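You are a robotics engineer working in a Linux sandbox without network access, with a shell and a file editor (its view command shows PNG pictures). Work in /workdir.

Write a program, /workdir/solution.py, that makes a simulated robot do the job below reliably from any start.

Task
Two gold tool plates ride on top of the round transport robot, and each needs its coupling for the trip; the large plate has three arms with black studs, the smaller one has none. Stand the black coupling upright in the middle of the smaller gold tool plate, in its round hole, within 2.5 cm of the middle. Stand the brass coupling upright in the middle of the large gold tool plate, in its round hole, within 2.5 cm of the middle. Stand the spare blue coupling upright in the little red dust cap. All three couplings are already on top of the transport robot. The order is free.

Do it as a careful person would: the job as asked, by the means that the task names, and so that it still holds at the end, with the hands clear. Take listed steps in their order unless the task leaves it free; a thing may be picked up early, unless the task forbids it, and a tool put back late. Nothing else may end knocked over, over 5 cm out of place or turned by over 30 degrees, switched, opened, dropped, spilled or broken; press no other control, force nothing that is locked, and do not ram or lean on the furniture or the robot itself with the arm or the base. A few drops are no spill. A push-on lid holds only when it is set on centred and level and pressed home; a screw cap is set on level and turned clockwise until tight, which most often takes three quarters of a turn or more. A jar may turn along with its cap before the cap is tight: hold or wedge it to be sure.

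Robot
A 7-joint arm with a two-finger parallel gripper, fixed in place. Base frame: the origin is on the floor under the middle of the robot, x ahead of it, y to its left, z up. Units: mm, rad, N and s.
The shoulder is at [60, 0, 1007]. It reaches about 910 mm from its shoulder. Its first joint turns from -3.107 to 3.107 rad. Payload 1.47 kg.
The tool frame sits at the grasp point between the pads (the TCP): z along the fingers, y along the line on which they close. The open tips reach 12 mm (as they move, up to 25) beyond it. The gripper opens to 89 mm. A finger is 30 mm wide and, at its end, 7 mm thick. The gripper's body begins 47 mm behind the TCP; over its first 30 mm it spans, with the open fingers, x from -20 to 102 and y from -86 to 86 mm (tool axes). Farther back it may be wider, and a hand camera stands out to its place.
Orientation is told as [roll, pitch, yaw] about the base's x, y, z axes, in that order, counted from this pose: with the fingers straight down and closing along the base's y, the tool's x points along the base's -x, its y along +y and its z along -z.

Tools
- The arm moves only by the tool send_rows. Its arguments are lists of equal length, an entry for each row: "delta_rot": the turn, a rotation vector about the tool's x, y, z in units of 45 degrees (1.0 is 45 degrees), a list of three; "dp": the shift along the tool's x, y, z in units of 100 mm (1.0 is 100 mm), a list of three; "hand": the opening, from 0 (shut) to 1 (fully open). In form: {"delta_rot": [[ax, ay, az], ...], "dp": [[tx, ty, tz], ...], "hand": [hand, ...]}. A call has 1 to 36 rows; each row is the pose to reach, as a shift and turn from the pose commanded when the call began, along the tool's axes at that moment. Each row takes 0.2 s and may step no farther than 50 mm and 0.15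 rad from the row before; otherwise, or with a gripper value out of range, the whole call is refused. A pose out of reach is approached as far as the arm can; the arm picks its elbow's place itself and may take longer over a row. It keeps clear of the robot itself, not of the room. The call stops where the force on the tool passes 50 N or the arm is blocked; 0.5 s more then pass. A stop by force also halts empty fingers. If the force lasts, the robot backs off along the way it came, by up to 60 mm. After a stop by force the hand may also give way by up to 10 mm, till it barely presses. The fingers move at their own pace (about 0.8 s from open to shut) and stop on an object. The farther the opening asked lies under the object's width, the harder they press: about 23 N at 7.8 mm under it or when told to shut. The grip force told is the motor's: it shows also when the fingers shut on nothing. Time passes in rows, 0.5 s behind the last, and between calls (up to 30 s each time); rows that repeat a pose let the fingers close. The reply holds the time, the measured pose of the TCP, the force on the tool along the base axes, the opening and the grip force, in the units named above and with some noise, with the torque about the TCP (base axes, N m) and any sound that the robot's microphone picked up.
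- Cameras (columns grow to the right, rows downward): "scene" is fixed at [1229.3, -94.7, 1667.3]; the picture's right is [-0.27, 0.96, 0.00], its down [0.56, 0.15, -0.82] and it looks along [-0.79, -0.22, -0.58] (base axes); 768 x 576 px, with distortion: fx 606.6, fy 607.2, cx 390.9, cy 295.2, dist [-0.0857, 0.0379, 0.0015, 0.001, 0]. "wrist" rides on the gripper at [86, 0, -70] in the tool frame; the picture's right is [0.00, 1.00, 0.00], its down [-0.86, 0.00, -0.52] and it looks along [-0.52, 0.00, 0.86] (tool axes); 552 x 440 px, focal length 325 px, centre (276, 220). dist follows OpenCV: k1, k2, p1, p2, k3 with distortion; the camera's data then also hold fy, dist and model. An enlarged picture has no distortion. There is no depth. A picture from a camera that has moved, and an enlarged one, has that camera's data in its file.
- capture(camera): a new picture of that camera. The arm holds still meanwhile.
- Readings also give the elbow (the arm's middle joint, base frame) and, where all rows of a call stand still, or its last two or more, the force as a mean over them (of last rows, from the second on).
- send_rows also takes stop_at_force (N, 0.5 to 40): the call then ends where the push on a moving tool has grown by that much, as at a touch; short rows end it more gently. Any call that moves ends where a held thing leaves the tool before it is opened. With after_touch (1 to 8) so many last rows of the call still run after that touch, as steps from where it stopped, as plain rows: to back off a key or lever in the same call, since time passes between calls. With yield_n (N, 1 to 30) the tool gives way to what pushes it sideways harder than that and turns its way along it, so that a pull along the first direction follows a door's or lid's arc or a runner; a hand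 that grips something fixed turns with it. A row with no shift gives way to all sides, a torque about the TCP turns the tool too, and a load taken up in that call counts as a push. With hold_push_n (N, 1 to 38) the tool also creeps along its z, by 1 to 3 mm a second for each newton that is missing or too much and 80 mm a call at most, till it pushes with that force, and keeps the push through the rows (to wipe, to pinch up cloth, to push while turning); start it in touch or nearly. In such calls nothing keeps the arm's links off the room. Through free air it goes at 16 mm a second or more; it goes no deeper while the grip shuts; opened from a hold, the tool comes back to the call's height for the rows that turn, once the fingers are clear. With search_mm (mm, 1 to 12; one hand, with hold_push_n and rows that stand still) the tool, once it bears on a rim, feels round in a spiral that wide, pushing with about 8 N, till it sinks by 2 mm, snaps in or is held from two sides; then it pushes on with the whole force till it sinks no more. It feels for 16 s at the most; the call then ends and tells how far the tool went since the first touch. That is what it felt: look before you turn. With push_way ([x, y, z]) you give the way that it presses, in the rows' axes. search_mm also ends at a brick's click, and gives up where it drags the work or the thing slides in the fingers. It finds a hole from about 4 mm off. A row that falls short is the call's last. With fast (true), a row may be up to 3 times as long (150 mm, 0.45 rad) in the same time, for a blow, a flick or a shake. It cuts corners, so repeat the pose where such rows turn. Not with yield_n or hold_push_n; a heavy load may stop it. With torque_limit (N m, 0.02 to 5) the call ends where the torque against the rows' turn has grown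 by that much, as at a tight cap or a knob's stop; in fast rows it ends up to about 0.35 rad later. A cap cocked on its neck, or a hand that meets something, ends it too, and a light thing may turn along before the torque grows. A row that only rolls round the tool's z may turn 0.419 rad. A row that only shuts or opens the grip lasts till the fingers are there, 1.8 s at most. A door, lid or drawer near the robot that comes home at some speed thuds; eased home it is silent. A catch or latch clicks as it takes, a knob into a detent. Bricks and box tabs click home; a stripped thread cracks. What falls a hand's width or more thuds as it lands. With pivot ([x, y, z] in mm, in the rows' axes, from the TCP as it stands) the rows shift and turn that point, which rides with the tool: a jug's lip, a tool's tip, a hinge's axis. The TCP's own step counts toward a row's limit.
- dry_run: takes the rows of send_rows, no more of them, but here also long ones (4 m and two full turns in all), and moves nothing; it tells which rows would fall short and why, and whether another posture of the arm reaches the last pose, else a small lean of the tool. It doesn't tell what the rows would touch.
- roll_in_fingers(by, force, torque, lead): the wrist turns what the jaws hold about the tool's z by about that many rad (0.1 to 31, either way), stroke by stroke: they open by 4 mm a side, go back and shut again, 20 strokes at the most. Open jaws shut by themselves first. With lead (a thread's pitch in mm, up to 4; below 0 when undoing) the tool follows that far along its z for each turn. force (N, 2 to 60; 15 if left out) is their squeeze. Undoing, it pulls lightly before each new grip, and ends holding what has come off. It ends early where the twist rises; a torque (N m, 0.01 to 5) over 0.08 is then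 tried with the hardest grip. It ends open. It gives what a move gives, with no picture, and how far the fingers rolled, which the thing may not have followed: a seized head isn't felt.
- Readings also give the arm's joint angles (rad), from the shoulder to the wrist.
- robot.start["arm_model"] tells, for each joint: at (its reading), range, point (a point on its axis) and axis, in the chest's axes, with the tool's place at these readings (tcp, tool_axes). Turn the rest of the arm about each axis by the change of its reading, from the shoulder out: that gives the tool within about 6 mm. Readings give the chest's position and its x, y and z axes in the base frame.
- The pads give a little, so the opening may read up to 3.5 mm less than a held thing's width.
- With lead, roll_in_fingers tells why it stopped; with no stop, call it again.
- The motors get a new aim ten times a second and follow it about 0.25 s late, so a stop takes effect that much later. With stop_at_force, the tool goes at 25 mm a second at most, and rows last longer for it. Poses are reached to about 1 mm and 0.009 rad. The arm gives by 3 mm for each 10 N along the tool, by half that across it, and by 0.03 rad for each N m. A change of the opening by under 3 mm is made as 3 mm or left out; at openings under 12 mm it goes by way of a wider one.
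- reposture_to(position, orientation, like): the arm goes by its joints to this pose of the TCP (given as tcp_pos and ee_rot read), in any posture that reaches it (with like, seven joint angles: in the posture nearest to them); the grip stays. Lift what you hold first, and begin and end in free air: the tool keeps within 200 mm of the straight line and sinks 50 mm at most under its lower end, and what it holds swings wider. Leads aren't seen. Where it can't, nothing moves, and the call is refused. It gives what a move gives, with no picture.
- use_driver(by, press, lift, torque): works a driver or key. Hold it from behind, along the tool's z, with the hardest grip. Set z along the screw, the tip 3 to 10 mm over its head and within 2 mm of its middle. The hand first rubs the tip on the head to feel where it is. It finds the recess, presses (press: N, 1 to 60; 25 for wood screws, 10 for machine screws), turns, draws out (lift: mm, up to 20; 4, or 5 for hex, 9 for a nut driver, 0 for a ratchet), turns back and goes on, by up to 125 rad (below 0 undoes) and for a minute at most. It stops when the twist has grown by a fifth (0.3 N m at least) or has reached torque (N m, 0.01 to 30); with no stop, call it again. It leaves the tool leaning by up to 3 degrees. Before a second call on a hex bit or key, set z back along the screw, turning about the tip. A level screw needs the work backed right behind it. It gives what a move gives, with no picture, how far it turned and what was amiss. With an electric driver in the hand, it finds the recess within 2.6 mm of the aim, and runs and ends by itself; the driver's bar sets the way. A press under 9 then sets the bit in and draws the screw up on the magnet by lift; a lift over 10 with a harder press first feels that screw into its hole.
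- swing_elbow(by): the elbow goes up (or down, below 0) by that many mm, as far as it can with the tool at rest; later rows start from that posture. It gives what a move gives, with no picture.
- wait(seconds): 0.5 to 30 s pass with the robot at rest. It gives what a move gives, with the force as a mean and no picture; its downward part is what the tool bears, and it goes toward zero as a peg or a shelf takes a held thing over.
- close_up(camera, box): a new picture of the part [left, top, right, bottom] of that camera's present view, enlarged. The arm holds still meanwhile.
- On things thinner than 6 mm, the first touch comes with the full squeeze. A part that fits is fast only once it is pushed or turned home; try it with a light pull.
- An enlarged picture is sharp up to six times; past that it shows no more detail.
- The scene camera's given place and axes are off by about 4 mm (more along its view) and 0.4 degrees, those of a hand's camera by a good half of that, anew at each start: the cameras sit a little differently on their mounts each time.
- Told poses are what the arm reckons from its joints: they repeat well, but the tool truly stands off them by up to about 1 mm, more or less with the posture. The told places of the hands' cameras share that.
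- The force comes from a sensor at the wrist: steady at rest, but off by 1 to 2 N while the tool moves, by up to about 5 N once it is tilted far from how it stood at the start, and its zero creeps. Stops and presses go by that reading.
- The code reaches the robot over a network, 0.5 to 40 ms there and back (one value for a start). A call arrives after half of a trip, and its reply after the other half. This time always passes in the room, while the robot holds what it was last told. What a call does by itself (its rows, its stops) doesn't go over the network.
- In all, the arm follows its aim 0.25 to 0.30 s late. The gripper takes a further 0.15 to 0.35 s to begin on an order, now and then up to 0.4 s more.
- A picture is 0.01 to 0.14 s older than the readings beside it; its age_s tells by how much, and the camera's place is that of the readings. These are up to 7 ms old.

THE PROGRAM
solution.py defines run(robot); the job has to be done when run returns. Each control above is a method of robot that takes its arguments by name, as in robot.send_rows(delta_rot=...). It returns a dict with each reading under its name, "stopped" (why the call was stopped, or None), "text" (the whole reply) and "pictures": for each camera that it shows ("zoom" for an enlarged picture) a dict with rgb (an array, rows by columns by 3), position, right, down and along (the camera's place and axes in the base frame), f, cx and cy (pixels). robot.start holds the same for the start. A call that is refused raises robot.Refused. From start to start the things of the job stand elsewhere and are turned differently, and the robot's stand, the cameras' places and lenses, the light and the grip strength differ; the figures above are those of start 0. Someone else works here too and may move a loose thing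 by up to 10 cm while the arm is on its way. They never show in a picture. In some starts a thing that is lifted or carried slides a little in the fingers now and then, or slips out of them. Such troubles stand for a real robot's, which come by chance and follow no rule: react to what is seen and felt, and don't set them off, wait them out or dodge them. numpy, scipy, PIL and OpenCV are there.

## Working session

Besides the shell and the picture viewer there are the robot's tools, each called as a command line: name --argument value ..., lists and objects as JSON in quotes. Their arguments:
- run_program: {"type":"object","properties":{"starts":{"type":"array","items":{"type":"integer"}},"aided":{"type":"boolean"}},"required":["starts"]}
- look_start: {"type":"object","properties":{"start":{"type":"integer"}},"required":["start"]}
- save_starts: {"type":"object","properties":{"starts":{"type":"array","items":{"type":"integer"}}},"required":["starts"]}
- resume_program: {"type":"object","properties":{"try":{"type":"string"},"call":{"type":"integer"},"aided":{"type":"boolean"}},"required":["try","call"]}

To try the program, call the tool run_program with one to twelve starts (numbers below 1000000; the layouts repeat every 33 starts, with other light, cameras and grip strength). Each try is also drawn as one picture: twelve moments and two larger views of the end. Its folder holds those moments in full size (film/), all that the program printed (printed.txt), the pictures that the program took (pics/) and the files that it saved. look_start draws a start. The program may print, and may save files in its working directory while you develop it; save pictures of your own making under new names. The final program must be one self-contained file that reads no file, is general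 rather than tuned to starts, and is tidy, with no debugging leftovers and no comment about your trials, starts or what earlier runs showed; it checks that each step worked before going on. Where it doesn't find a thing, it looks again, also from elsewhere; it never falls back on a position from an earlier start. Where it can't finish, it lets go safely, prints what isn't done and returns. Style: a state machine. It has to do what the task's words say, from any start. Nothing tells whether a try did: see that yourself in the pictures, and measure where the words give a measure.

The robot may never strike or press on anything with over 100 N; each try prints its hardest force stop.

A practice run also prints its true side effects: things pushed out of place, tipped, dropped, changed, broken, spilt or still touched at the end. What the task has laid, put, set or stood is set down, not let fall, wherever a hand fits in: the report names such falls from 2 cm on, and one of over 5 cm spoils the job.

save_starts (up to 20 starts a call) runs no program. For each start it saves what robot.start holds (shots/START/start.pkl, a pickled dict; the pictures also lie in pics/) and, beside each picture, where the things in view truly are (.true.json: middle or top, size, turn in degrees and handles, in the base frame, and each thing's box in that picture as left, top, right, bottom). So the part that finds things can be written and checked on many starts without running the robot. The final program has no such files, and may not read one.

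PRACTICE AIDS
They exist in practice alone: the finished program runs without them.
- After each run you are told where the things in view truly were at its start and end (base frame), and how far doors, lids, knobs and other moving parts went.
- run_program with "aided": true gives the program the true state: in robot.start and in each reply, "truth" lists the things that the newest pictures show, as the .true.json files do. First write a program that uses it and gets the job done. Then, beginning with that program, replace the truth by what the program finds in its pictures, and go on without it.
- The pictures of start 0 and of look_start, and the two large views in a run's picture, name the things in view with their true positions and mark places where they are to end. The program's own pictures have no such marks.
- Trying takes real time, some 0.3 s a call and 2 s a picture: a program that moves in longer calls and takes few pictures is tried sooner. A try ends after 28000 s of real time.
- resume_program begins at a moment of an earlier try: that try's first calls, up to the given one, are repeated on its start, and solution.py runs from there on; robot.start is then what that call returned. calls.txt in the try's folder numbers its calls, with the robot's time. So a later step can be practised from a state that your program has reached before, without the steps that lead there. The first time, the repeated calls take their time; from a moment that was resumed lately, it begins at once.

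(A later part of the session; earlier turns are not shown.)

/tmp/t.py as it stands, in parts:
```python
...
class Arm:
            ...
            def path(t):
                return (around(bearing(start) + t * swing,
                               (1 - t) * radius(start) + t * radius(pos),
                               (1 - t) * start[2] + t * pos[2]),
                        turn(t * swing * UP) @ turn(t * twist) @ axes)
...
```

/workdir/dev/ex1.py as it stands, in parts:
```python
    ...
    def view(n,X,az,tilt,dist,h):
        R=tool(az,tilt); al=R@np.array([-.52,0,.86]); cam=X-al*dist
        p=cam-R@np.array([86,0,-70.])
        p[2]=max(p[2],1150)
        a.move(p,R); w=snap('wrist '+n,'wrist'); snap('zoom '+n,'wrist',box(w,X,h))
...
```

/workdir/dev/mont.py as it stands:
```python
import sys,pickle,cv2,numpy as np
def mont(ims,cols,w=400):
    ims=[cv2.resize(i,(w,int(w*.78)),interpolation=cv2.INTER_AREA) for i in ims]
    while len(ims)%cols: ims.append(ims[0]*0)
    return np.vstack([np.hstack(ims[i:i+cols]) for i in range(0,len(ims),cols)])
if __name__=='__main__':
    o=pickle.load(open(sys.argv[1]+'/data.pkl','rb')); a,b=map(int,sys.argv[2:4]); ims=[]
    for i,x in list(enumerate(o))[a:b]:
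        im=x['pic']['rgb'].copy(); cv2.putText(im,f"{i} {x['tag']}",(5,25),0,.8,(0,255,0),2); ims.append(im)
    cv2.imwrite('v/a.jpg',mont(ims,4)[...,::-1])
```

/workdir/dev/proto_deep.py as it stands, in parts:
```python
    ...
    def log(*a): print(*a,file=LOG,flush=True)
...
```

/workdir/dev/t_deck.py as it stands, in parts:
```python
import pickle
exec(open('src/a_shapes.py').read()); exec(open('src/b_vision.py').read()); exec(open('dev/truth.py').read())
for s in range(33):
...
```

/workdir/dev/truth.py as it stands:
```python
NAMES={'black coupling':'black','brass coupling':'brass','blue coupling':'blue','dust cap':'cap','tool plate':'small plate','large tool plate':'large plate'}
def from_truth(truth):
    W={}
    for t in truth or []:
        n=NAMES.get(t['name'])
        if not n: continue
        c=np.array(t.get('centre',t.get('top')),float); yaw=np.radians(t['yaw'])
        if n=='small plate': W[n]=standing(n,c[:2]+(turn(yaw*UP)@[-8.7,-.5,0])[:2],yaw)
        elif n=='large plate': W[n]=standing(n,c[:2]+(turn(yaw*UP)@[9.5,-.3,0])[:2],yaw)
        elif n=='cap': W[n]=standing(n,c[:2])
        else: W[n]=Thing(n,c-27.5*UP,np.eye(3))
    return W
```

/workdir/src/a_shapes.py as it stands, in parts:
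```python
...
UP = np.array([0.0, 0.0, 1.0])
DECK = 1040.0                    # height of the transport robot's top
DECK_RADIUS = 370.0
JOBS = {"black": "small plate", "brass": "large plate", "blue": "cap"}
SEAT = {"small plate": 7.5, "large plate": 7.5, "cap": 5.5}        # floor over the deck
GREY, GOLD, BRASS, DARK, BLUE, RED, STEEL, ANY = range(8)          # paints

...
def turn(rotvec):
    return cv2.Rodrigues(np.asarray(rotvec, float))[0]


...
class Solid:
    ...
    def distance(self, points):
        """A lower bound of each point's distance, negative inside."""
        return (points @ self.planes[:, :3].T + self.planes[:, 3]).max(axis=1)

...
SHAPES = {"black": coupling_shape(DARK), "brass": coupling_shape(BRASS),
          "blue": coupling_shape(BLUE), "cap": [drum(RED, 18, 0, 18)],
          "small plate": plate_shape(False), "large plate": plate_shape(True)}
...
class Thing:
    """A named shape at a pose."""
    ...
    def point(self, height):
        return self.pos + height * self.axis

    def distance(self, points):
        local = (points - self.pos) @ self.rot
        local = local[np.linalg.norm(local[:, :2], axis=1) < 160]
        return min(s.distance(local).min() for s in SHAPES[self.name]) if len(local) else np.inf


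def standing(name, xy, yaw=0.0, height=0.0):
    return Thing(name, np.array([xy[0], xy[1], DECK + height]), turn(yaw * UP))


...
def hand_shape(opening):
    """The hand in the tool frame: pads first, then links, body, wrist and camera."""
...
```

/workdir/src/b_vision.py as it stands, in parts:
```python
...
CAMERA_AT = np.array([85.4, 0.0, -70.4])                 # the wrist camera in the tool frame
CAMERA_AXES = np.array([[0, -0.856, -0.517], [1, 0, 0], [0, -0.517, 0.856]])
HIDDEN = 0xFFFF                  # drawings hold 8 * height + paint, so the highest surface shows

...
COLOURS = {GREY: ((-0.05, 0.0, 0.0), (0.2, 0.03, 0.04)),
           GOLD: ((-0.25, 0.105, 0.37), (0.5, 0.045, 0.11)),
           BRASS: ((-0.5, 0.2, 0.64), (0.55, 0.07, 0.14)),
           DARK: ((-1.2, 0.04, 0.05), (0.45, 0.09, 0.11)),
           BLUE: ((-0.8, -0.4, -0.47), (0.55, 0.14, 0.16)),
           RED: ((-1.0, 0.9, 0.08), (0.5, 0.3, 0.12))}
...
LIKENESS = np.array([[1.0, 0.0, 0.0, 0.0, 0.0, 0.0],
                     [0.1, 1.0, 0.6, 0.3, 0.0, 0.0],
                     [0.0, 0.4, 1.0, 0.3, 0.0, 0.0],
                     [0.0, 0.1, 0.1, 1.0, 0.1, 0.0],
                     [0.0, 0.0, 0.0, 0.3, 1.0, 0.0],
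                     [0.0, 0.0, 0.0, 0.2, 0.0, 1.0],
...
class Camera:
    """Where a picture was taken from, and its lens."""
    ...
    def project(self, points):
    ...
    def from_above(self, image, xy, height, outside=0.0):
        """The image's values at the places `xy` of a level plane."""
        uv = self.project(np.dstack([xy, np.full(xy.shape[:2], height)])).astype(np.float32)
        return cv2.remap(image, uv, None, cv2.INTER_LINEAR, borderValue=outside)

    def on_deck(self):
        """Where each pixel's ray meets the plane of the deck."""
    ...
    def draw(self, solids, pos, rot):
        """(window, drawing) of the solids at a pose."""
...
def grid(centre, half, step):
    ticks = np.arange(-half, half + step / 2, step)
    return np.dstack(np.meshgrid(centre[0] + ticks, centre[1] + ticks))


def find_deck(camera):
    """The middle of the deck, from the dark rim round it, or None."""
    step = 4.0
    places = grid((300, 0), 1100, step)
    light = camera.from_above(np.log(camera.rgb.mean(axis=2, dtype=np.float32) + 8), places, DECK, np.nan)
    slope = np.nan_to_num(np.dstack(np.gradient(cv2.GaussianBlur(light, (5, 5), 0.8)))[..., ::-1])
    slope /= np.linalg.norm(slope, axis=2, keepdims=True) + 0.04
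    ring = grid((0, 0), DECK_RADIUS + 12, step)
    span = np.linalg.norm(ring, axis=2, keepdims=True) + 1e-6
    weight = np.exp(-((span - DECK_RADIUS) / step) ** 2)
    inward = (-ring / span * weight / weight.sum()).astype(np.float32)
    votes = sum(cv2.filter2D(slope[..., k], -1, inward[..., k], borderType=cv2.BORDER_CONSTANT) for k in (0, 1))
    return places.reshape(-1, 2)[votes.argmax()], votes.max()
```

```bash
cd /workdir && sed -i 's/^DECK_RADIUS = 370.0/DECK_RADIUS = 350.0/' src/a_shapes.py && python - <<'E'
s=open('src/b_vision.py').read()
s=s.replace("weight = np.exp(-((span - DECK_RADIUS) / step) ** 2)","weight = np.exp(-((span - DECK_RADIUS) / 5) ** 2)")
s=s.replace("    return places.reshape(-1, 2)[votes.argmax()], votes.max()\n","    return places.reshape(-1, 2)[votes.argmax()] if votes.max() > 0.25 else None\n")
s+='''

class View(Camera):
    """A picture read as paints, with the deck and the hand drawn in."""

    def __init__(self, picture, deck, hand, known=(), offset=np.zeros(3)):
        super().__init__(picture, offset)
        self.deck = deck
        span = np.linalg.norm(self.on_deck() - deck, axis=2)
        self.empty = np.where(span < DECK_RADIUS - 8, GREY, ANY).astype(np.uint16)
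        window, drawing = self.draw(*hand)
        covered = np.zeros(span.shape, np.uint8)
        covered[window] = drawing > 0
        self.empty[cv2.dilate(covered, np.ones((7, 7))) > 0] = HIDDEN
        self.scores = self.read_paints(self.drawing(known) == GREY)

    def read_paints(self, bare_deck):
        rgb = cv2.GaussianBlur(self.rgb.astype(np.float32), (3, 3), 0.5)
        deck = np.median(rgb[bare_deck] if bare_deck.sum() > 500 else rgb.reshape(-1, 3), axis=0)
        logs = np.log((rgb / deck + 0.04) / 1.04)
        colour = logs @ np.array([[1 / 3, 1, 0], [1 / 3, -1, 1], [1 / 3, 0, -1]], np.float32)
        odds = np.dstack([(1 + (((colour - np.float32(mean)) / np.float32(spread)) ** 2).sum(axis=2) / 8) ** -5.5
                          / float(np.prod(spread)) for mean, spread in COLOURS.values()])
        return (odds / odds.sum(axis=2, keepdims=True)) @ LIKENESS.T

    def drawing(self, things):
        whole = self.empty.copy()
        for thing in things:
            window, part = self.draw(SHAPES[thing.name], thing.pos, thing.rot)
            whole[window] = np.maximum(whole[window], part)
        return whole


class Backdrop:
    """A view with the other things drawn in, against which poses of one thing are judged."""

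    def __init__(self, view, others):
        self.view = view
        self.drawing = view.drawing(others)
        self.scores = np.take_along_axis(view.scores, self.drawing[..., None] & 7, axis=2)[..., 0]

    def compare(self, solids, pos, rot):
        """(gain, area): how much better the picture is explained, and over how many pixels."""
        window, part = self.view.draw(solids, pos, rot)
        rows, columns = np.nonzero(part > self.drawing[window])
        gain = self.view.scores[window][rows, columns, part[rows, columns] & 7].sum()
        return float(gain - self.scores[window][rows, columns].sum()), len(rows)

    def gain(self, thing):
        return self.compare(SHAPES[thing.name], thing.pos, thing.rot)[0]

    def match(self, thing):
        """Near 1 where the thing shows in this pose, near 0 or below where it doesn't or is hidden."""
        gain, area = self.compare(SHAPES[thing.name], thing.pos, thing.rot)
        scale = self.view.focal[0] / max((thing.pos - self.view.pos) @ self.view.axes[:, 2], 50.0)
        return gain / max(area, (LEAST_SEEN[thing.name] * scale) ** 2)

    def spots(self, name, count):
        """The places with the most of the thing's paint that nothing else accounts for."""
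        step, size, height = 3.0, *((45, 25) if "plate" in name else (12, 15 if name == "cap" else 25))
        places = grid(self.view.deck, DECK_RADIUS + 20, step)
        extra = self.view.scores[..., SHAPES[name][0].paint] - self.scores
        extra = np.where(self.drawing == HIDDEN, 0, extra).astype(np.float32)
        heat = cv2.GaussianBlur(self.view.from_above(np.maximum(extra, 0), places, DECK + height), (0, 0), size / step)
        heat[np.linalg.norm(places - self.view.deck, axis=2) > DECK_RADIUS] = 0
        peaks = (heat == ndimage.maximum_filter(heat, int(2 * size / step))) & (heat > 0.08)
        return [np.r_[xy, DECK + height] for xy in places[peaks][np.argsort(-heat[peaks])[:count]]]


def climb(merit, steps, rounds=2):
    """The change that has the most merit, searched from no change in steps of about this size."""
    steps, best = np.asarray(steps, float), np.zeros(len(steps))
    for size in 0.5 ** np.arange(rounds) * (-1) ** np.arange(rounds):
        simplex = best + size * np.vstack([np.zeros(len(steps)), np.eye(len(steps))])
        best = optimize.minimize(lambda x: -merit(x * steps), best, method="Nelder-Mead",
                                 options=dict(initial_simplex=simplex, xatol=0.04, fatol=np.inf,
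                                              maxfev=60 * len(steps))).x
    return best * steps


def fit_level(thing, backdrops, step=4.0):
    """Slide the thing, and turn it about the vertical, until it fits the pictures best."""
    round_about_z = "plate" not in thing.name and thing.lean < 0.01

    def moved(change):
        spin = turn(change[2] * UP) if len(change) > 2 else np.eye(3)
        pivot = thing.point(27.5)
        return Thing(thing.name, pivot + spin @ (thing.pos - pivot) + np.r_[change[:2], 0], spin @ thing.rot)
    steps = [step, step] if round_about_z else [step, step, step / (60 if "plate" in thing.name else 20)]
    return moved(climb(lambda change: sum(b.gain(moved(change)) for b in backdrops), steps))


def leaning(name, middle, azimuth, lean):
    """A coupling with its middle at a point and its top leaning towards `azimuth`."""
    rot = turn(azimuth * UP) @ turn([0, lean, 0])
    return Thing(name, middle - 27.5 * rot[:, 2], rot)
'''
s=s.replace("HIDDEN = 0xFFFF",'LEAST_SEEN = {"black": 22, "brass": 22, "blue": 22, "cap": 22, "small plate": 80, "large plate": 90}\nHIDDEN = 0xFFFF')
open('src/b_vision.py','w').write(s)
E
cat > dev/lib.py <<'E'
import pickle,glob,time,sys,json
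for f in sorted(glob.glob('src/*.py')): exec(open(f).read())
exec(open('dev/truth.py').read())
sys.path.insert(0,'dev')
from mont import mont
np.set_printoptions(precision=2,suppress=True,linewidth=200)
PAL=np.array([[128,128,128],[220,200,60],[255,120,0],[0,0,0],[0,0,255],[255,0,0]],np.float32)
def toolpose(p):
    R=np.column_stack([p['right'],p['down'],p['along']])@CAMERA_AXES.T
    return p['position']-R@CAMERA_AT,R
def overlay(v,things,s=1,col=(0,255,0),im=None):
    im=cv2.resize(v.rgb,None,fx=s,fy=s,interpolation=cv2.INTER_CUBIC) if im is None else im
    for t in things:
        for so in SHAPES[t.name]:
            u=(v.project(t.pos+so.corners@t.rot.T)+.5)*s-.5
            cv2.polylines(im,[(cv2.convexHull(u.astype(np.float32))*16).astype(np.int32)],True,col,1,cv2.LINE_AA,4)
    return im
def paints(v): return (PAL[v.scores[...,:6].argmax(2)]).astype(np.uint8)
def startof(s): return pickle.load(open(f'shots/{s}/start.pkl','rb'))
def truth_of(s):
    f=glob.glob(f'shots/{s}/**/*scene*.true.json',recursive=True)[0]; j=json.load(open(f)); return j if isinstance(j,list) else j.get('things',j)
E
cat > dev/t_paint.py <<'E'
exec(open('dev/lib.py').read())
ims=[]
for s in (0,16,18,21,28,32):
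    st=startof(s); p=st['pictures']['scene']; deck=find_deck(Camera(p)); t=time.time()
    v=View(p,deck,(hand_shape(89),*toolpose(st['pictures']['wrist']))); print(time.time()-t)
    u=v.project(np.r_[deck,DECK]).astype(int); w=np.s_[max(u[1]-170,0):u[1]+150,max(u[0]-230,0):u[0]+230]
    ims+=[v.rgb[w],paints(v)[w]]
o=pickle.load(open('runs/007_start12/data.pkl','rb')); deck=find_deck(Camera(startof(12)['pictures']['scene']))
for x in [x for x in o if x['tag'] in('above','left')][:4]:
    v=View(x['pic'],deck,(hand_shape(round(x['opening']))[:8],*toolpose(x['pic'])),from_truth(x['truth']).values()); ims+=[v.rgb,paints(v)]
cv2.imwrite('v/a.jpg',mont(ims,4)[...,::-1])
E
python dev/t_paint.py
```

```text
0.21157002449035645
0.20638442039489746
0.19742703437805176
0.19225406646728516
0.1795213222503662
0.18404865264892578
```

View /workdir/v/a.jpg

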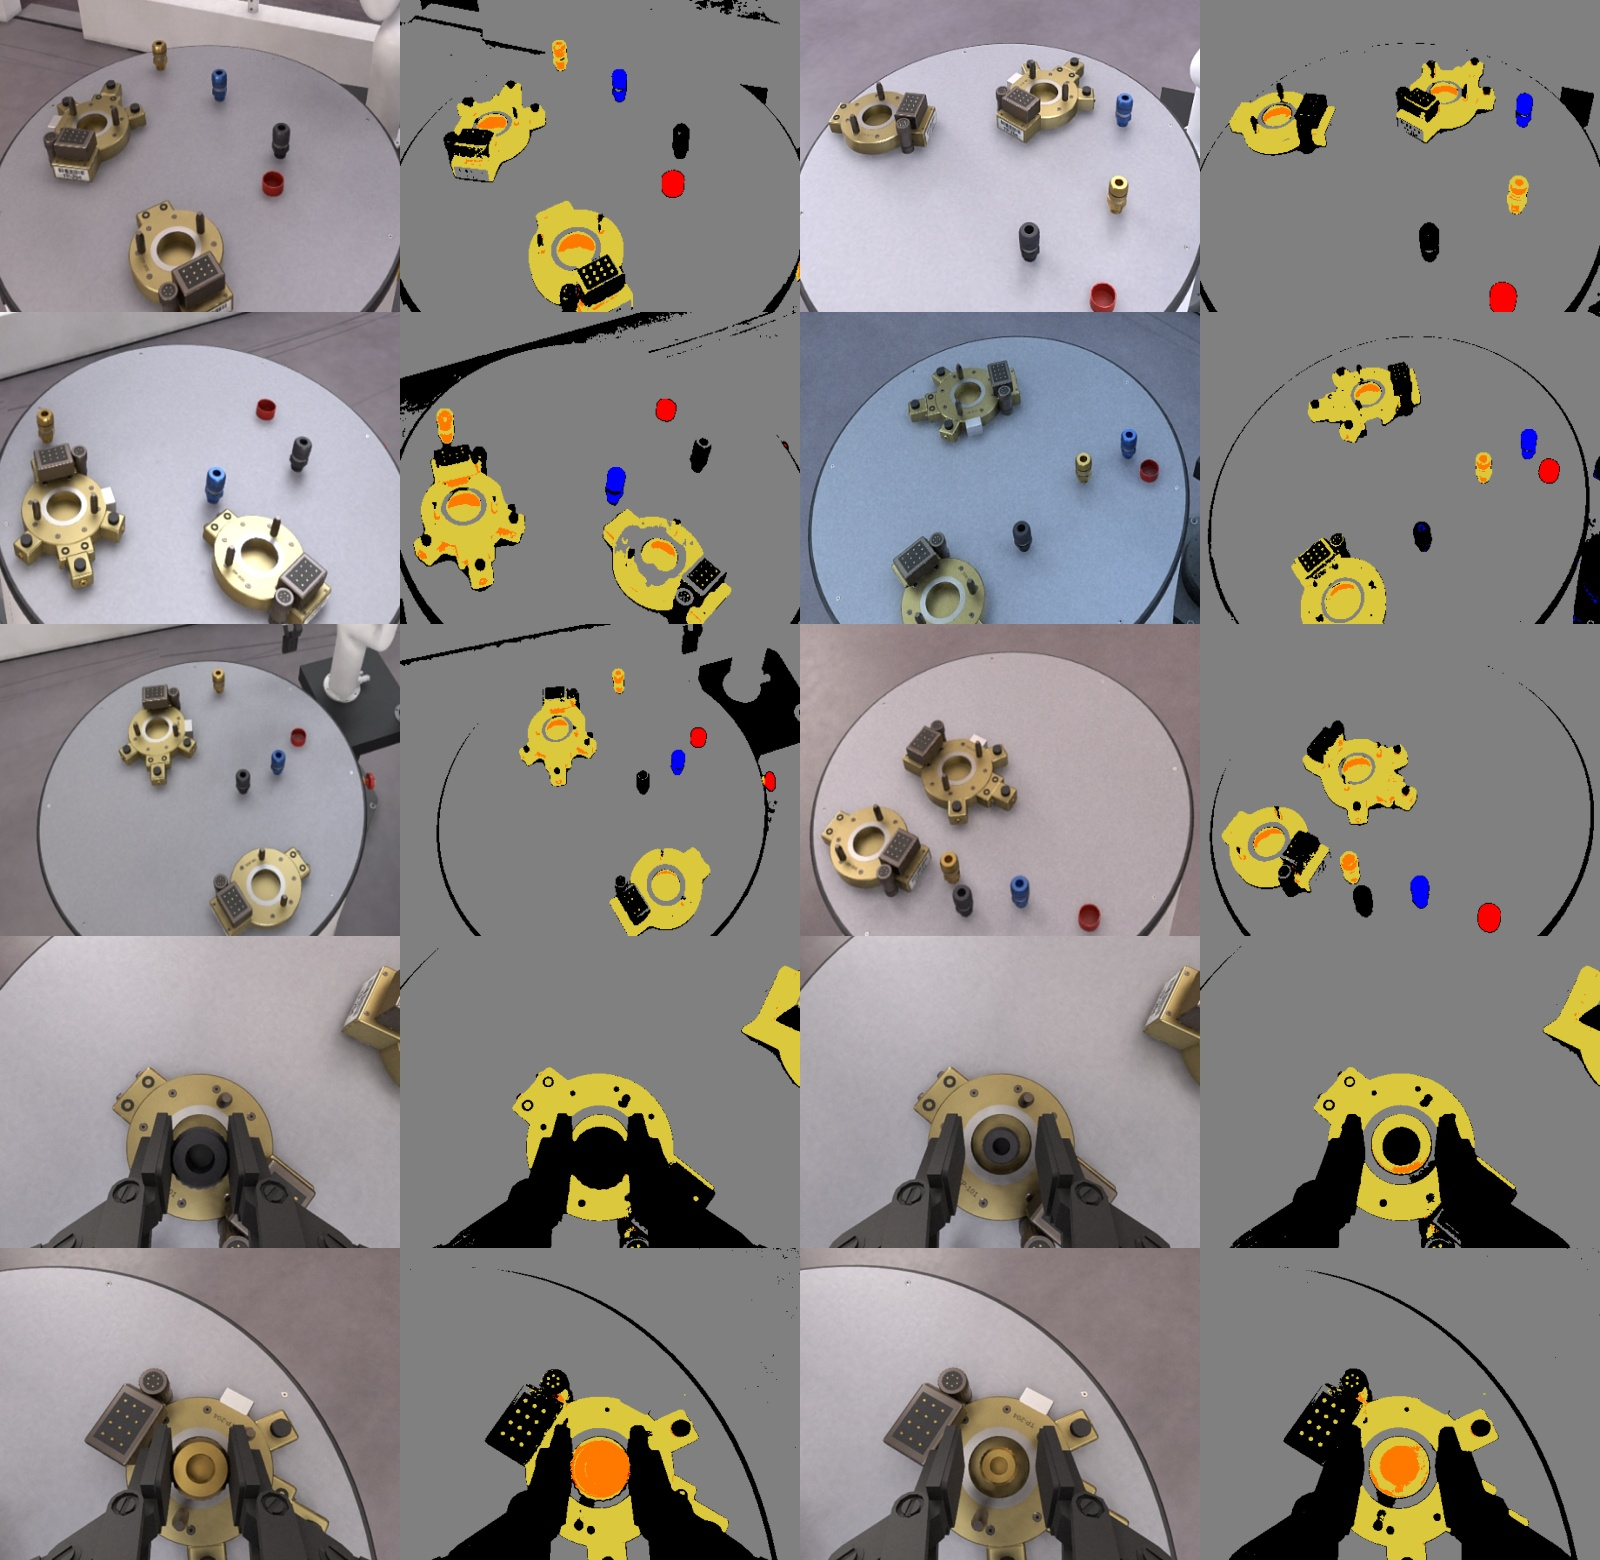

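```bash
cd /workdir && python - <<'E'
s=open('src/b_vision.py').read()
s=s.replace('''        return (odds / odds.sum(axis=2, keepdims=True)) @ LIKENESS.T
''','''        scores = (odds / odds.sum(axis=2, keepdims=True)) @ LIKENESS.T
        glare = (colour[..., 0] > 0.12) & (rgb[..., 0] > 245) & (colour[..., 2] > 0.04)
        scores[glare] = np.maximum(scores[glare], LIKENESS[:, GOLD])
        return scores
''')
a=s.index('    def match(self, thing):'); b=s.index('    def spots(')
s=s[:a]+'''    def least_area(self, thing):
        depth = max((thing.pos - self.view.pos) @ self.view.axes[:, 2], 50.0)
        return (LEAST_SEEN[thing.name] * self.view.focal[0] / depth) ** 2

    def in_sight(self, thing):
        return self.compare(SHAPES[thing.name], thing.pos, thing.rot)[1] > self.least_area(thing)

    def match(self, thing):
        """Towards 1 where the thing shows in this pose, 0 or below where it doesn't."""
        gain, area = self.compare(SHAPES[thing.name], thing.pos, thing.rot)
        return gain / max(area, self.least_area(thing))

'''+s[b:]
s=s.replace('''lambda x: -merit(x * steps), best''','''lambda x: x @ x - merit(x * steps), best''')
s+='''

def resting_poses(name, spot, eye, others):
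    """Ways in which a thing could rest so as to be seen at this spot."""
    def on_ray(height):
        return spot + (spot - eye) * (DECK + height - spot[2]) / (spot[2] - eye[2])

    if "plate" in name:
        return [standing(name, spot[:2] - 8 * np.array([np.cos(yaw), np.sin(yaw)]), yaw)
                for yaw in np.radians(np.arange(0, 360, 12))]
    if name == "cap":
        return [standing(name, on_ray(12))]
    floors = [0.0]
    for other in others:
        if other.name in SEAT and np.linalg.norm((on_ray(35) - other.pos)[:2]) < 22:
            floors.append(SEAT[other.name])
        if "plate" in other.name and other.distance(on_ray(42)[None] - 20 * UP) < 0:
            floors.append(PLATE_TOP)
    poses = [leaning(name, on_ray(floor + 27.5), 0, 0) for floor in floors]
    return poses + [leaning(name, on_ray(floor + 14.5), azimuth, LYING)
                    for floor in floors if floor in (0, PLATE_TOP)
                    for azimuth in np.radians(np.arange(0, 360, 30))]


def search(name, backdrop, others):
    """The pose in which the thing shows best anywhere in one picture, or None."""
    found = []
    for spot in backdrop.spots(name, 3):
        poses = sorted(resting_poses(name, spot, backdrop.view.pos, others), key=backdrop.gain, reverse=True)
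        tried = poses[:3] + [p for p in poses[3:] if p.lean < 0.01 and name in JOBS]
        fits = [fit_level(p, [backdrop], 10.0 if "plate" in name else 4.0) for p in tried]
        found.append(max(fits, key=lambda p: backdrop.gain(p) * (1.05 if p.lean < 0.01 else 1)))
    best = max(found, key=backdrop.match, default=None)
    return best if best and backdrop.match(best) > LEAST_MATCH else None
'''
s=s.replace("HIDDEN = 0xFFFF","LEAST_MATCH = 0.25\nHIDDEN = 0xFFFF")
open('src/b_vision.py','w').write(s)
s=open('src/a_shapes.py').read()
s=s.replace("GREY, GOLD, BRASS, DARK","PLATE_TOP = 27.5\nLYING = 1.52                     # lean of a coupling that lies on its side\nGREY, GOLD, BRASS, DARK",1)
open('src/a_shapes.py','w').write(s)
E
cat > dev/t_scene.py <<'E'
exec(open('dev/lib.py').read())
ORDER=['large plate','small plate','cap','blue','brass','black']
for s in eval(sys.argv[1]):
    st=startof(s); p=st['pictures']['scene']; t=time.time(); deck=find_deck(Camera(p))
    v=View(p,deck,(hand_shape(89),*toolpose(st['pictures']['wrist']))); T=from_truth(truth_of(s)); W={}; out=''
    for n in ORDER:
        b=Backdrop(v,W.values()); f=search(n,b,W.values())
        if f is None: out+=f' | {n[:5]} NONE'; continue
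        W[n]=f; e=np.linalg.norm((f.pos-T[n].pos)); dy=np.degrees(Rotation.from_matrix(f.rot@T[n].rot.T).magnitude()) if 'plate' in n else np.degrees(f.lean)
        out+=f" | {e:3.0f} {dy:2.0f} m{b.match(f):.2f}"+('!!' if e>22 or dy>8 else '')
    print(s,out,round(time.time()-t,1))
E
python dev/t_scene.py "range(33)"
```

```text
0  |  12  1 m0.55 |  11  0 m0.61 |   8  0 m0.95 |   8  0 m0.70 |  30 87 m0.34!! |  21 87 m0.82!! 2.9
1  | 276 88 m0.38!! | 294 88 m0.66!! |  11  0 m0.93 |  11  0 m0.79 |   9  0 m0.69 |  23 87 m0.72!! 3.1
2  | 422 66 m0.43!! | 382 65 m0.69!! |  21  0 m0.90 |  25  0 m0.71!! |  20  0 m0.48 |  23  0 m0.57!! 2.6
3  |  11  0 m0.67 |  16  1 m0.64 |  14  0 m0.93 |  14  0 m0.80 |  10  0 m0.73 |  14  0 m0.73 2.8
4  |  11  1 m0.67 |   8  0 m0.72 |  10  0 m0.92 |   9  0 m0.82 |   8  0 m0.62 |   9  0 m0.66 2.0
5  |   4  0 m0.59 |   5  0 m0.57 |   4  0 m0.60 |   4  0 m0.72 |   4  0 m0.63 |   3  0 m0.69 1.9
6  |   6  0 m0.65 |   5  1 m0.51 |   5  0 m0.93 |   7  0 m0.77 |   9  0 m0.62 |   9  0 m0.59 1.4
7  | 341  4 m0.41!! | 310  2 m0.71!! |  22  0 m0.92 |  18  0 m0.78 |  16  0 m0.66 |  15  0 m0.66 2.5
8  |   5  0 m0.74 |   5  2 m0.76 |   4  0 m0.91 |   5  0 m0.79 | brass NONE |   3  0 m0.75 1.7
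9  |   2  1 m0.75 |   2  1 m0.68 |   3  0 m0.94 |   3  0 m0.76 |   3  0 m0.68 |   2  0 m0.80 1.3
10  | 419 145 m0.39!! | 440 144 m0.72!! |  10  0 m0.90 |   8  0 m0.83 |   8  0 m0.66 |  11  0 m0.71 1.2
11  | 406 143 m0.45!! | 402 147 m0.61!! |   6  0 m0.93 |   8  0 m0.73 |   7  0 m0.47 |   7  0 m0.71 1.9
12  | 283 168 m0.38!! | 285 170 m0.67!! |   6  0 m0.95 |  11  0 m0.73 |   8  0 m0.67 |   8  0 m0.78 1.6
13  |  10  0 m0.66 |  17  0 m0.58 |   6  0 m0.96 |   4  0 m0.88 |   8  0 m0.71 |   6  0 m0.67 1.8
14  |   6  0 m0.72 |   4  1 m0.70 |   8  0 m0.89 |   6  0 m0.75 |   6  0 m0.57 |   7  0 m0.68 1.2
15  | 351 63 m0.40!! | 320 64 m0.66!! |  16  0 m0.92 |  15  0 m0.74 |  20  0 m0.37 |  13  0 m0.67 1.2
16  |   8  1 m0.63 |   8  0 m0.65 |   6  0 m0.95 |   7  0 m0.79 |   7  0 m0.57 |   6  0 m0.66 1.6
17  | 310  5 m0.42!! | 333  5 m0.73!! |  12  0 m0.92 |  11  0 m0.82 |  10  0 m0.58 |  11  0 m0.57 1.3
18  |  13 170 m0.32!! |   8  1 m0.45 |  11  0 m0.90 |   8  0 m0.74 |  11  0 m0.66 |  26 87 m0.67!! 1.4
19  | 275 45 m0.40!! | 249 44 m0.60!! |  11  0 m0.85 |   9  0 m0.82 |  11  0 m0.61 |   9  0 m0.77 1.4
20  |   6  0 m0.73 |   3  0 m0.62 |   5  0 m0.90 |   4  0 m0.79 |   4  0 m0.51 |   3  0 m0.65 1.1
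21  | 398 116 m0.47!! | 406 119 m0.70!! |   2  0 m0.95 |   4  0 m0.87 |   4  0 m0.60 |   2  0 m0.70 1.4
22  |   9  1 m0.70 |  10  2 m0.67 |   8  0 m0.94 |   8  0 m0.75 |   9  0 m0.68 |  10  0 m0.72 1.5
23  |   6  1 m0.63 |  10  1 m0.65 |  10  0 m0.95 |   8  0 m0.81 |   9  0 m0.59 |   8  0 m0.64 2.2
24  |   4  0 m0.68 |   6  2 m0.64 |   5  0 m0.92 |   4  0 m0.78 |   4  0 m0.64 |   6  0 m0.72 2.3
25  |   6  0 m0.58 |   7  1 m0.67 |   6  0 m0.94 |   5  0 m0.78 |   5  0 m0.62 |   4  0 m0.79 1.8
26  | 277 144 m0.41!! | 277 142 m0.61!! |   5  0 m0.91 |   1  0 m0.78 |   4  0 m0.58 |   5  0 m0.74 1.9
27  | 351 100 m0.39!! | 377 99 m0.59!! |  16  0 m0.88 |  13  0 m0.71 |  35 87 m0.41!! |  16  0 m0.42 1.5
28  |   3 169 m0.29!! |   2  1 m0.72 |   2  0 m0.89 |   2  0 m0.78 |   2  0 m0.51 |   1  0 m0.55 1.5
29  |   3  0 m0.61 |   0  2 m0.72 |   1  0 m0.94 |   2  0 m0.88 |   2  0 m0.64 |   2  0 m0.82 1.3
30  | 473  9 m0.51!! | 464 10 m0.71!! |   4  0 m0.91 |   4  0 m0.82 |   3  0 m0.62 |   4  0 m0.66 1.3
31  | 359 122 m0.45!! | 361 122 m0.66!! |   3  0 m0.70 |   4  0 m0.75 |   4  0 m0.45 |   3  0 m0.54 1.2
32  |  10  1 m0.66 |  10  0 m0.60 |   6  0 m0.91 |   7  0 m0.78 |   7  0 m0.58 |   7  0 m0.72 1.2
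```

save_starts --starts '[33,34,35,36,37,38,39,40,41,42,43,44,45,46,47,48,49,50,51,52]'

```text
shots/33: start.pkl, pics/000_scene.true.json, pics/000_wrist.true.json
shots/34: start.pkl, pics/000_scene.true.json, pics/000_wrist.true.json
shots/35: start.pkl, pics/000_scene.true.json, pics/000_wrist.true.json
shots/36: start.pkl, pics/000_scene.true.json, pics/000_wrist.true.json
shots/37: start.pkl, pics/000_scene.true.json, pics/000_wrist.true.json
shots/38: start.pkl, pics/000_scene.true.json, pics/000_wrist.true.json
shots/39: start.pkl, pics/000_scene.true.json, pics/000_wrist.true.json
shots/40: start.pkl, pics/000_scene.true.json, pics/000_wrist.true.json
shots/41: start.pkl, pics/000_scene.true.json, pics/000_wrist.true.json
shots/42: start.pkl, pics/000_scene.true.json, pics/000_wrist.true.json
shots/43: start.pkl, pics/000_scene.true.json, pics/000_wrist.true.json
shots/44: start.pkl, pics/000_scene.true.json, pics/000_wrist.true.json
shots/45: start.pkl, pics/000_scene.true.json, pics/000_wrist.true.json
shots/46: start.pkl, pics/000_scene.true.json, pics/000_wrist.true.json
shots/47: start.pkl, pics/000_scene.true.json, pics/000_wrist.true.json
shots/48: start.pkl, pics/000_scene.true.json, pics/000_wrist.true.json
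shots/49: start.pkl, pics/000_scene.true.json, pics/000_wrist.true.json
shots/50: start.pkl, pics/000_scene.true.json, pics/000_wrist.true.json
shots/51: start.pkl, pics/000_scene.true.json, pics/000_wrist.true.json
shots/52: start.pkl, pics/000_scene.true.json, pics/000_wrist.true.json
```

save_starts --starts '[53,54,55,56,57,58,59,60,61,62,63,64,65,66,67,68,69,70,71,72]'

```text
shots/53: start.pkl, pics/000_scene.true.json, pics/000_wrist.true.json
shots/54: start.pkl, pics/000_scene.true.json, pics/000_wrist.true.json
shots/55: start.pkl, pics/000_scene.true.json, pics/000_wrist.true.json
shots/56: start.pkl, pics/000_scene.true.json, pics/000_wrist.true.json
shots/57: start.pkl, pics/000_scene.true.json, pics/000_wrist.true.json
shots/58: start.pkl, pics/000_scene.true.json, pics/000_wrist.true.json
shots/59: start.pkl, pics/000_scene.true.json, pics/000_wrist.true.json
shots/60: start.pkl, pics/000_scene.true.json, pics/000_wrist.true.json
shots/61: start.pkl, pics/000_scene.true.json, pics/000_wrist.true.json
shots/62: start.pkl, pics/000_scene.true.json, pics/000_wrist.true.json
shots/63: start.pkl, pics/000_scene.true.json, pics/000_wrist.true.json
shots/64: start.pkl, pics/000_scene.true.json, pics/000_wrist.true.json
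shots/65: start.pkl, pics/000_scene.true.json, pics/000_wrist.true.json
shots/66: start.pkl, pics/000_scene.true.json, pics/000_wrist.true.json
shots/67: start.pkl, pics/000_scene.true.json, pics/000_wrist.true.json
shots/68: start.pkl, pics/000_scene.true.json, pics/000_wrist.true.json
shots/69: start.pkl, pics/000_scene.true.json, pics/000_wrist.true.json
shots/70: start.pkl, pics/000_scene.true.json, pics/000_wrist.true.json
shots/71: start.pkl, pics/000_scene.true.json, pics/000_wrist.true.json
shots/72: start.pkl, pics/000_scene.true.json, pics/000_wrist.true.json
```

```bash
cd /workdir && python - <<'E'
s=open('src/b_vision.py').read()
a=s.index('    def spots('); b=s.index('def climb(')
s=s[:a]+'''    def spots(self, name, count):
        """The places with the most of the thing's paint that nothing else accounts for."""
        step = 3.0
        if "plate" in name:
            span = np.linalg.norm(grid((0, 0), 66, step), axis=2)
            height, pattern = PLATE_TOP, np.where((span > 28) & (span < 37), -2.0, span < 66)
        else:
            span = np.linalg.norm(grid((0, 0), 24, step), axis=2)
            height, pattern = 20.0, np.exp(-(span / 16) ** 2)
        places = grid(self.view.deck, DECK_RADIUS + 20, step)
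        extra = np.maximum(self.view.scores[..., SHAPES[name][0].paint] - self.scores, 0)
        extra[self.drawing == HIDDEN] = 0
        heat = cv2.filter2D(self.view.from_above(extra, places, DECK + height), -1, pattern / pattern.sum())
        heat[np.linalg.norm(places - self.view.deck, axis=2) > DECK_RADIUS + 10] = 0
        peaks = (heat == ndimage.maximum_filter(heat, len(pattern))) & (heat > 0.1)
        return [np.r_[xy, DECK + height] for xy in places[peaks][np.argsort(-heat[peaks])[:count]]]


'''+s[b:]
s=s.replace('''        return [standing(name, spot[:2] - 8 * np.array([np.cos(yaw), np.sin(yaw)]), yaw)
                for yaw in np.radians(np.arange(0, 360, 12))]''','''        return [standing(name, spot, yaw) for yaw in np.radians(np.arange(0, 360, 10))]''')
s=s.replace("10.0 if \"plate\" in name else 4.0","8.0 if \"plate\" in name else 4.0").replace("backdrop.spots(name, 3)","backdrop.spots(name, 4)")
open('src/b_vision.py','w').write(s)
s=open('dev/t_scene.py').read()
s=s.replace("    print(s,out,round(time.time()-t,1))","""    print(s,out,round(time.time()-t,1))
    if '!!' in out or 'NONE' in out:
        u=v.project(np.r_[deck,DECK]).astype(int); w=np.s_[max(u[1]-190,0):u[1]+170,max(u[0]-230,0):u[0]+230]; w2=tuple(slice(2*k.start,2*k.stop) for k in w)
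        ims+=[overlay(v,W.values(),2)[w2],paints(v)[w]]
if ims: cv2.imwrite('v/a.jpg',mont(ims[:16],4,480)[...,::-1])""").replace("for s in eval","ims=[]\nfor s in eval").replace("e>22","e>27")
open('dev/t_scene.py','w').write(s)
E
python dev/t_scene.py "range(73)" > v/o.txt; grep -E '!!|NONE' v/o.txt; python - <<'E'
import re,numpy as np
M=np.array([[float(x) for x in re.findall(r'm([\d.]+)',l)] for l in open('/workdir/v/o.txt') if 'NONE' not in l]); print(np.sort(M,0)[:6],np.median(M,0))
E
```

```text
0  |  12  0 m0.55 |  11  0 m0.61 |   8  0 m0.95 |   8  0 m0.71 |  14  0 m0.26 |  21 87 m0.80!! 3.5
1  |   8  0 m0.66 |  13  1 m0.62 |  12  0 m0.93 |  10  0 m0.78 |   9  0 m0.70 |  23 87 m0.72!! 2.5
8  |   5  0 m0.74 |   4  2 m0.76 |   4  0 m0.92 |   5  0 m0.78 | brass NONE |   3  0 m0.75 1.5
18  |   9  1 m0.66 |   8  1 m0.45 |  11  0 m0.90 |   8  0 m0.74 |  11  0 m0.66 |  26 87 m0.67!! 1.6
27  |   9  1 m0.59 |  17  0 m0.60 |  16  0 m0.88 |  13  0 m0.72 |  29 87 m0.43!! |  16  0 m0.42 1.8
35  |   6  0 m0.64 |   6  2 m0.70 |   6  0 m0.91 |   8  0 m0.77 |   7  0 m0.55 |  51 87 m0.64!! 1.8
38  |  10  1 m0.62 |  13  1 m0.69 |  12  0 m0.78 |  13  0 m0.77 |  13  0 m0.59 |  15 87 m0.73!! 2.0
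40  |   9  0 m0.57 |   6  0 m0.62 |   9  0 m0.90 |   9  0 m0.74 |   6  0 m0.63 |  24 87 m0.82!! 1.6
41  |  12  0 m0.73 |  13  0 m0.74 |  14  0 m0.91 |  14  0 m0.72 | brass NONE |  13  0 m0.68 1.6
45  |   6  0 m0.56 |   4  0 m0.65 |   7  0 m0.92 |   7  0 m0.77 |   7  0 m0.58 |  50 87 m0.72!! 1.9
63  |  11  0 m0.68 |  16  3 m0.50 |  15  0 m0.91 |  12  0 m0.77 |  12  0 m0.61 |  27 87 m0.76!! 2.5
64  |   2  0 m0.67 |   2  0 m0.68 |   2  0 m0.79 |   3  0 m0.77 |   3  0 m0.60 |  17 87 m0.72!! 1.8
66  |   1  1 m0.55 |   1  0 m0.65 |   2  0 m0.92 |   1  0 m0.67 |  45 87 m0.47!! |   3  0 m0.62 1.7
67  |   9  0 m0.72 |  11  0 m0.65 |   9  0 m0.94 |   8  0 m0.84 |   8  0 m0.71 |  14 87 m0.71!! 1.8
68  |  15  0 m0.61 |   9  0 m0.63 |  14  0 m0.90 |  12  0 m0.76 |  14  0 m0.61 |  34 87 m0.73!! 1.8
71  |   8  1 m0.66 |   8  1 m0.70 |   6  0 m0.79 |   7  0 m0.77 |   7  0 m0.55 |  14 87 m0.76!! 1.8
[[0.55 0.45 0.6  0.55 0.26 0.27]
 [0.55 0.48 0.7  0.67 0.29 0.42]
 [0.56 0.5  0.78 0.67 0.37 0.48]
 [0.57 0.51 0.78 0.71 0.43 0.54]
 [0.57 0.56 0.79 0.71 0.45 0.54]
 [0.58 0.57 0.79 0.72 0.46 0.55]] [0.66 0.67 0.92 0.78 0.61 0.71]
```

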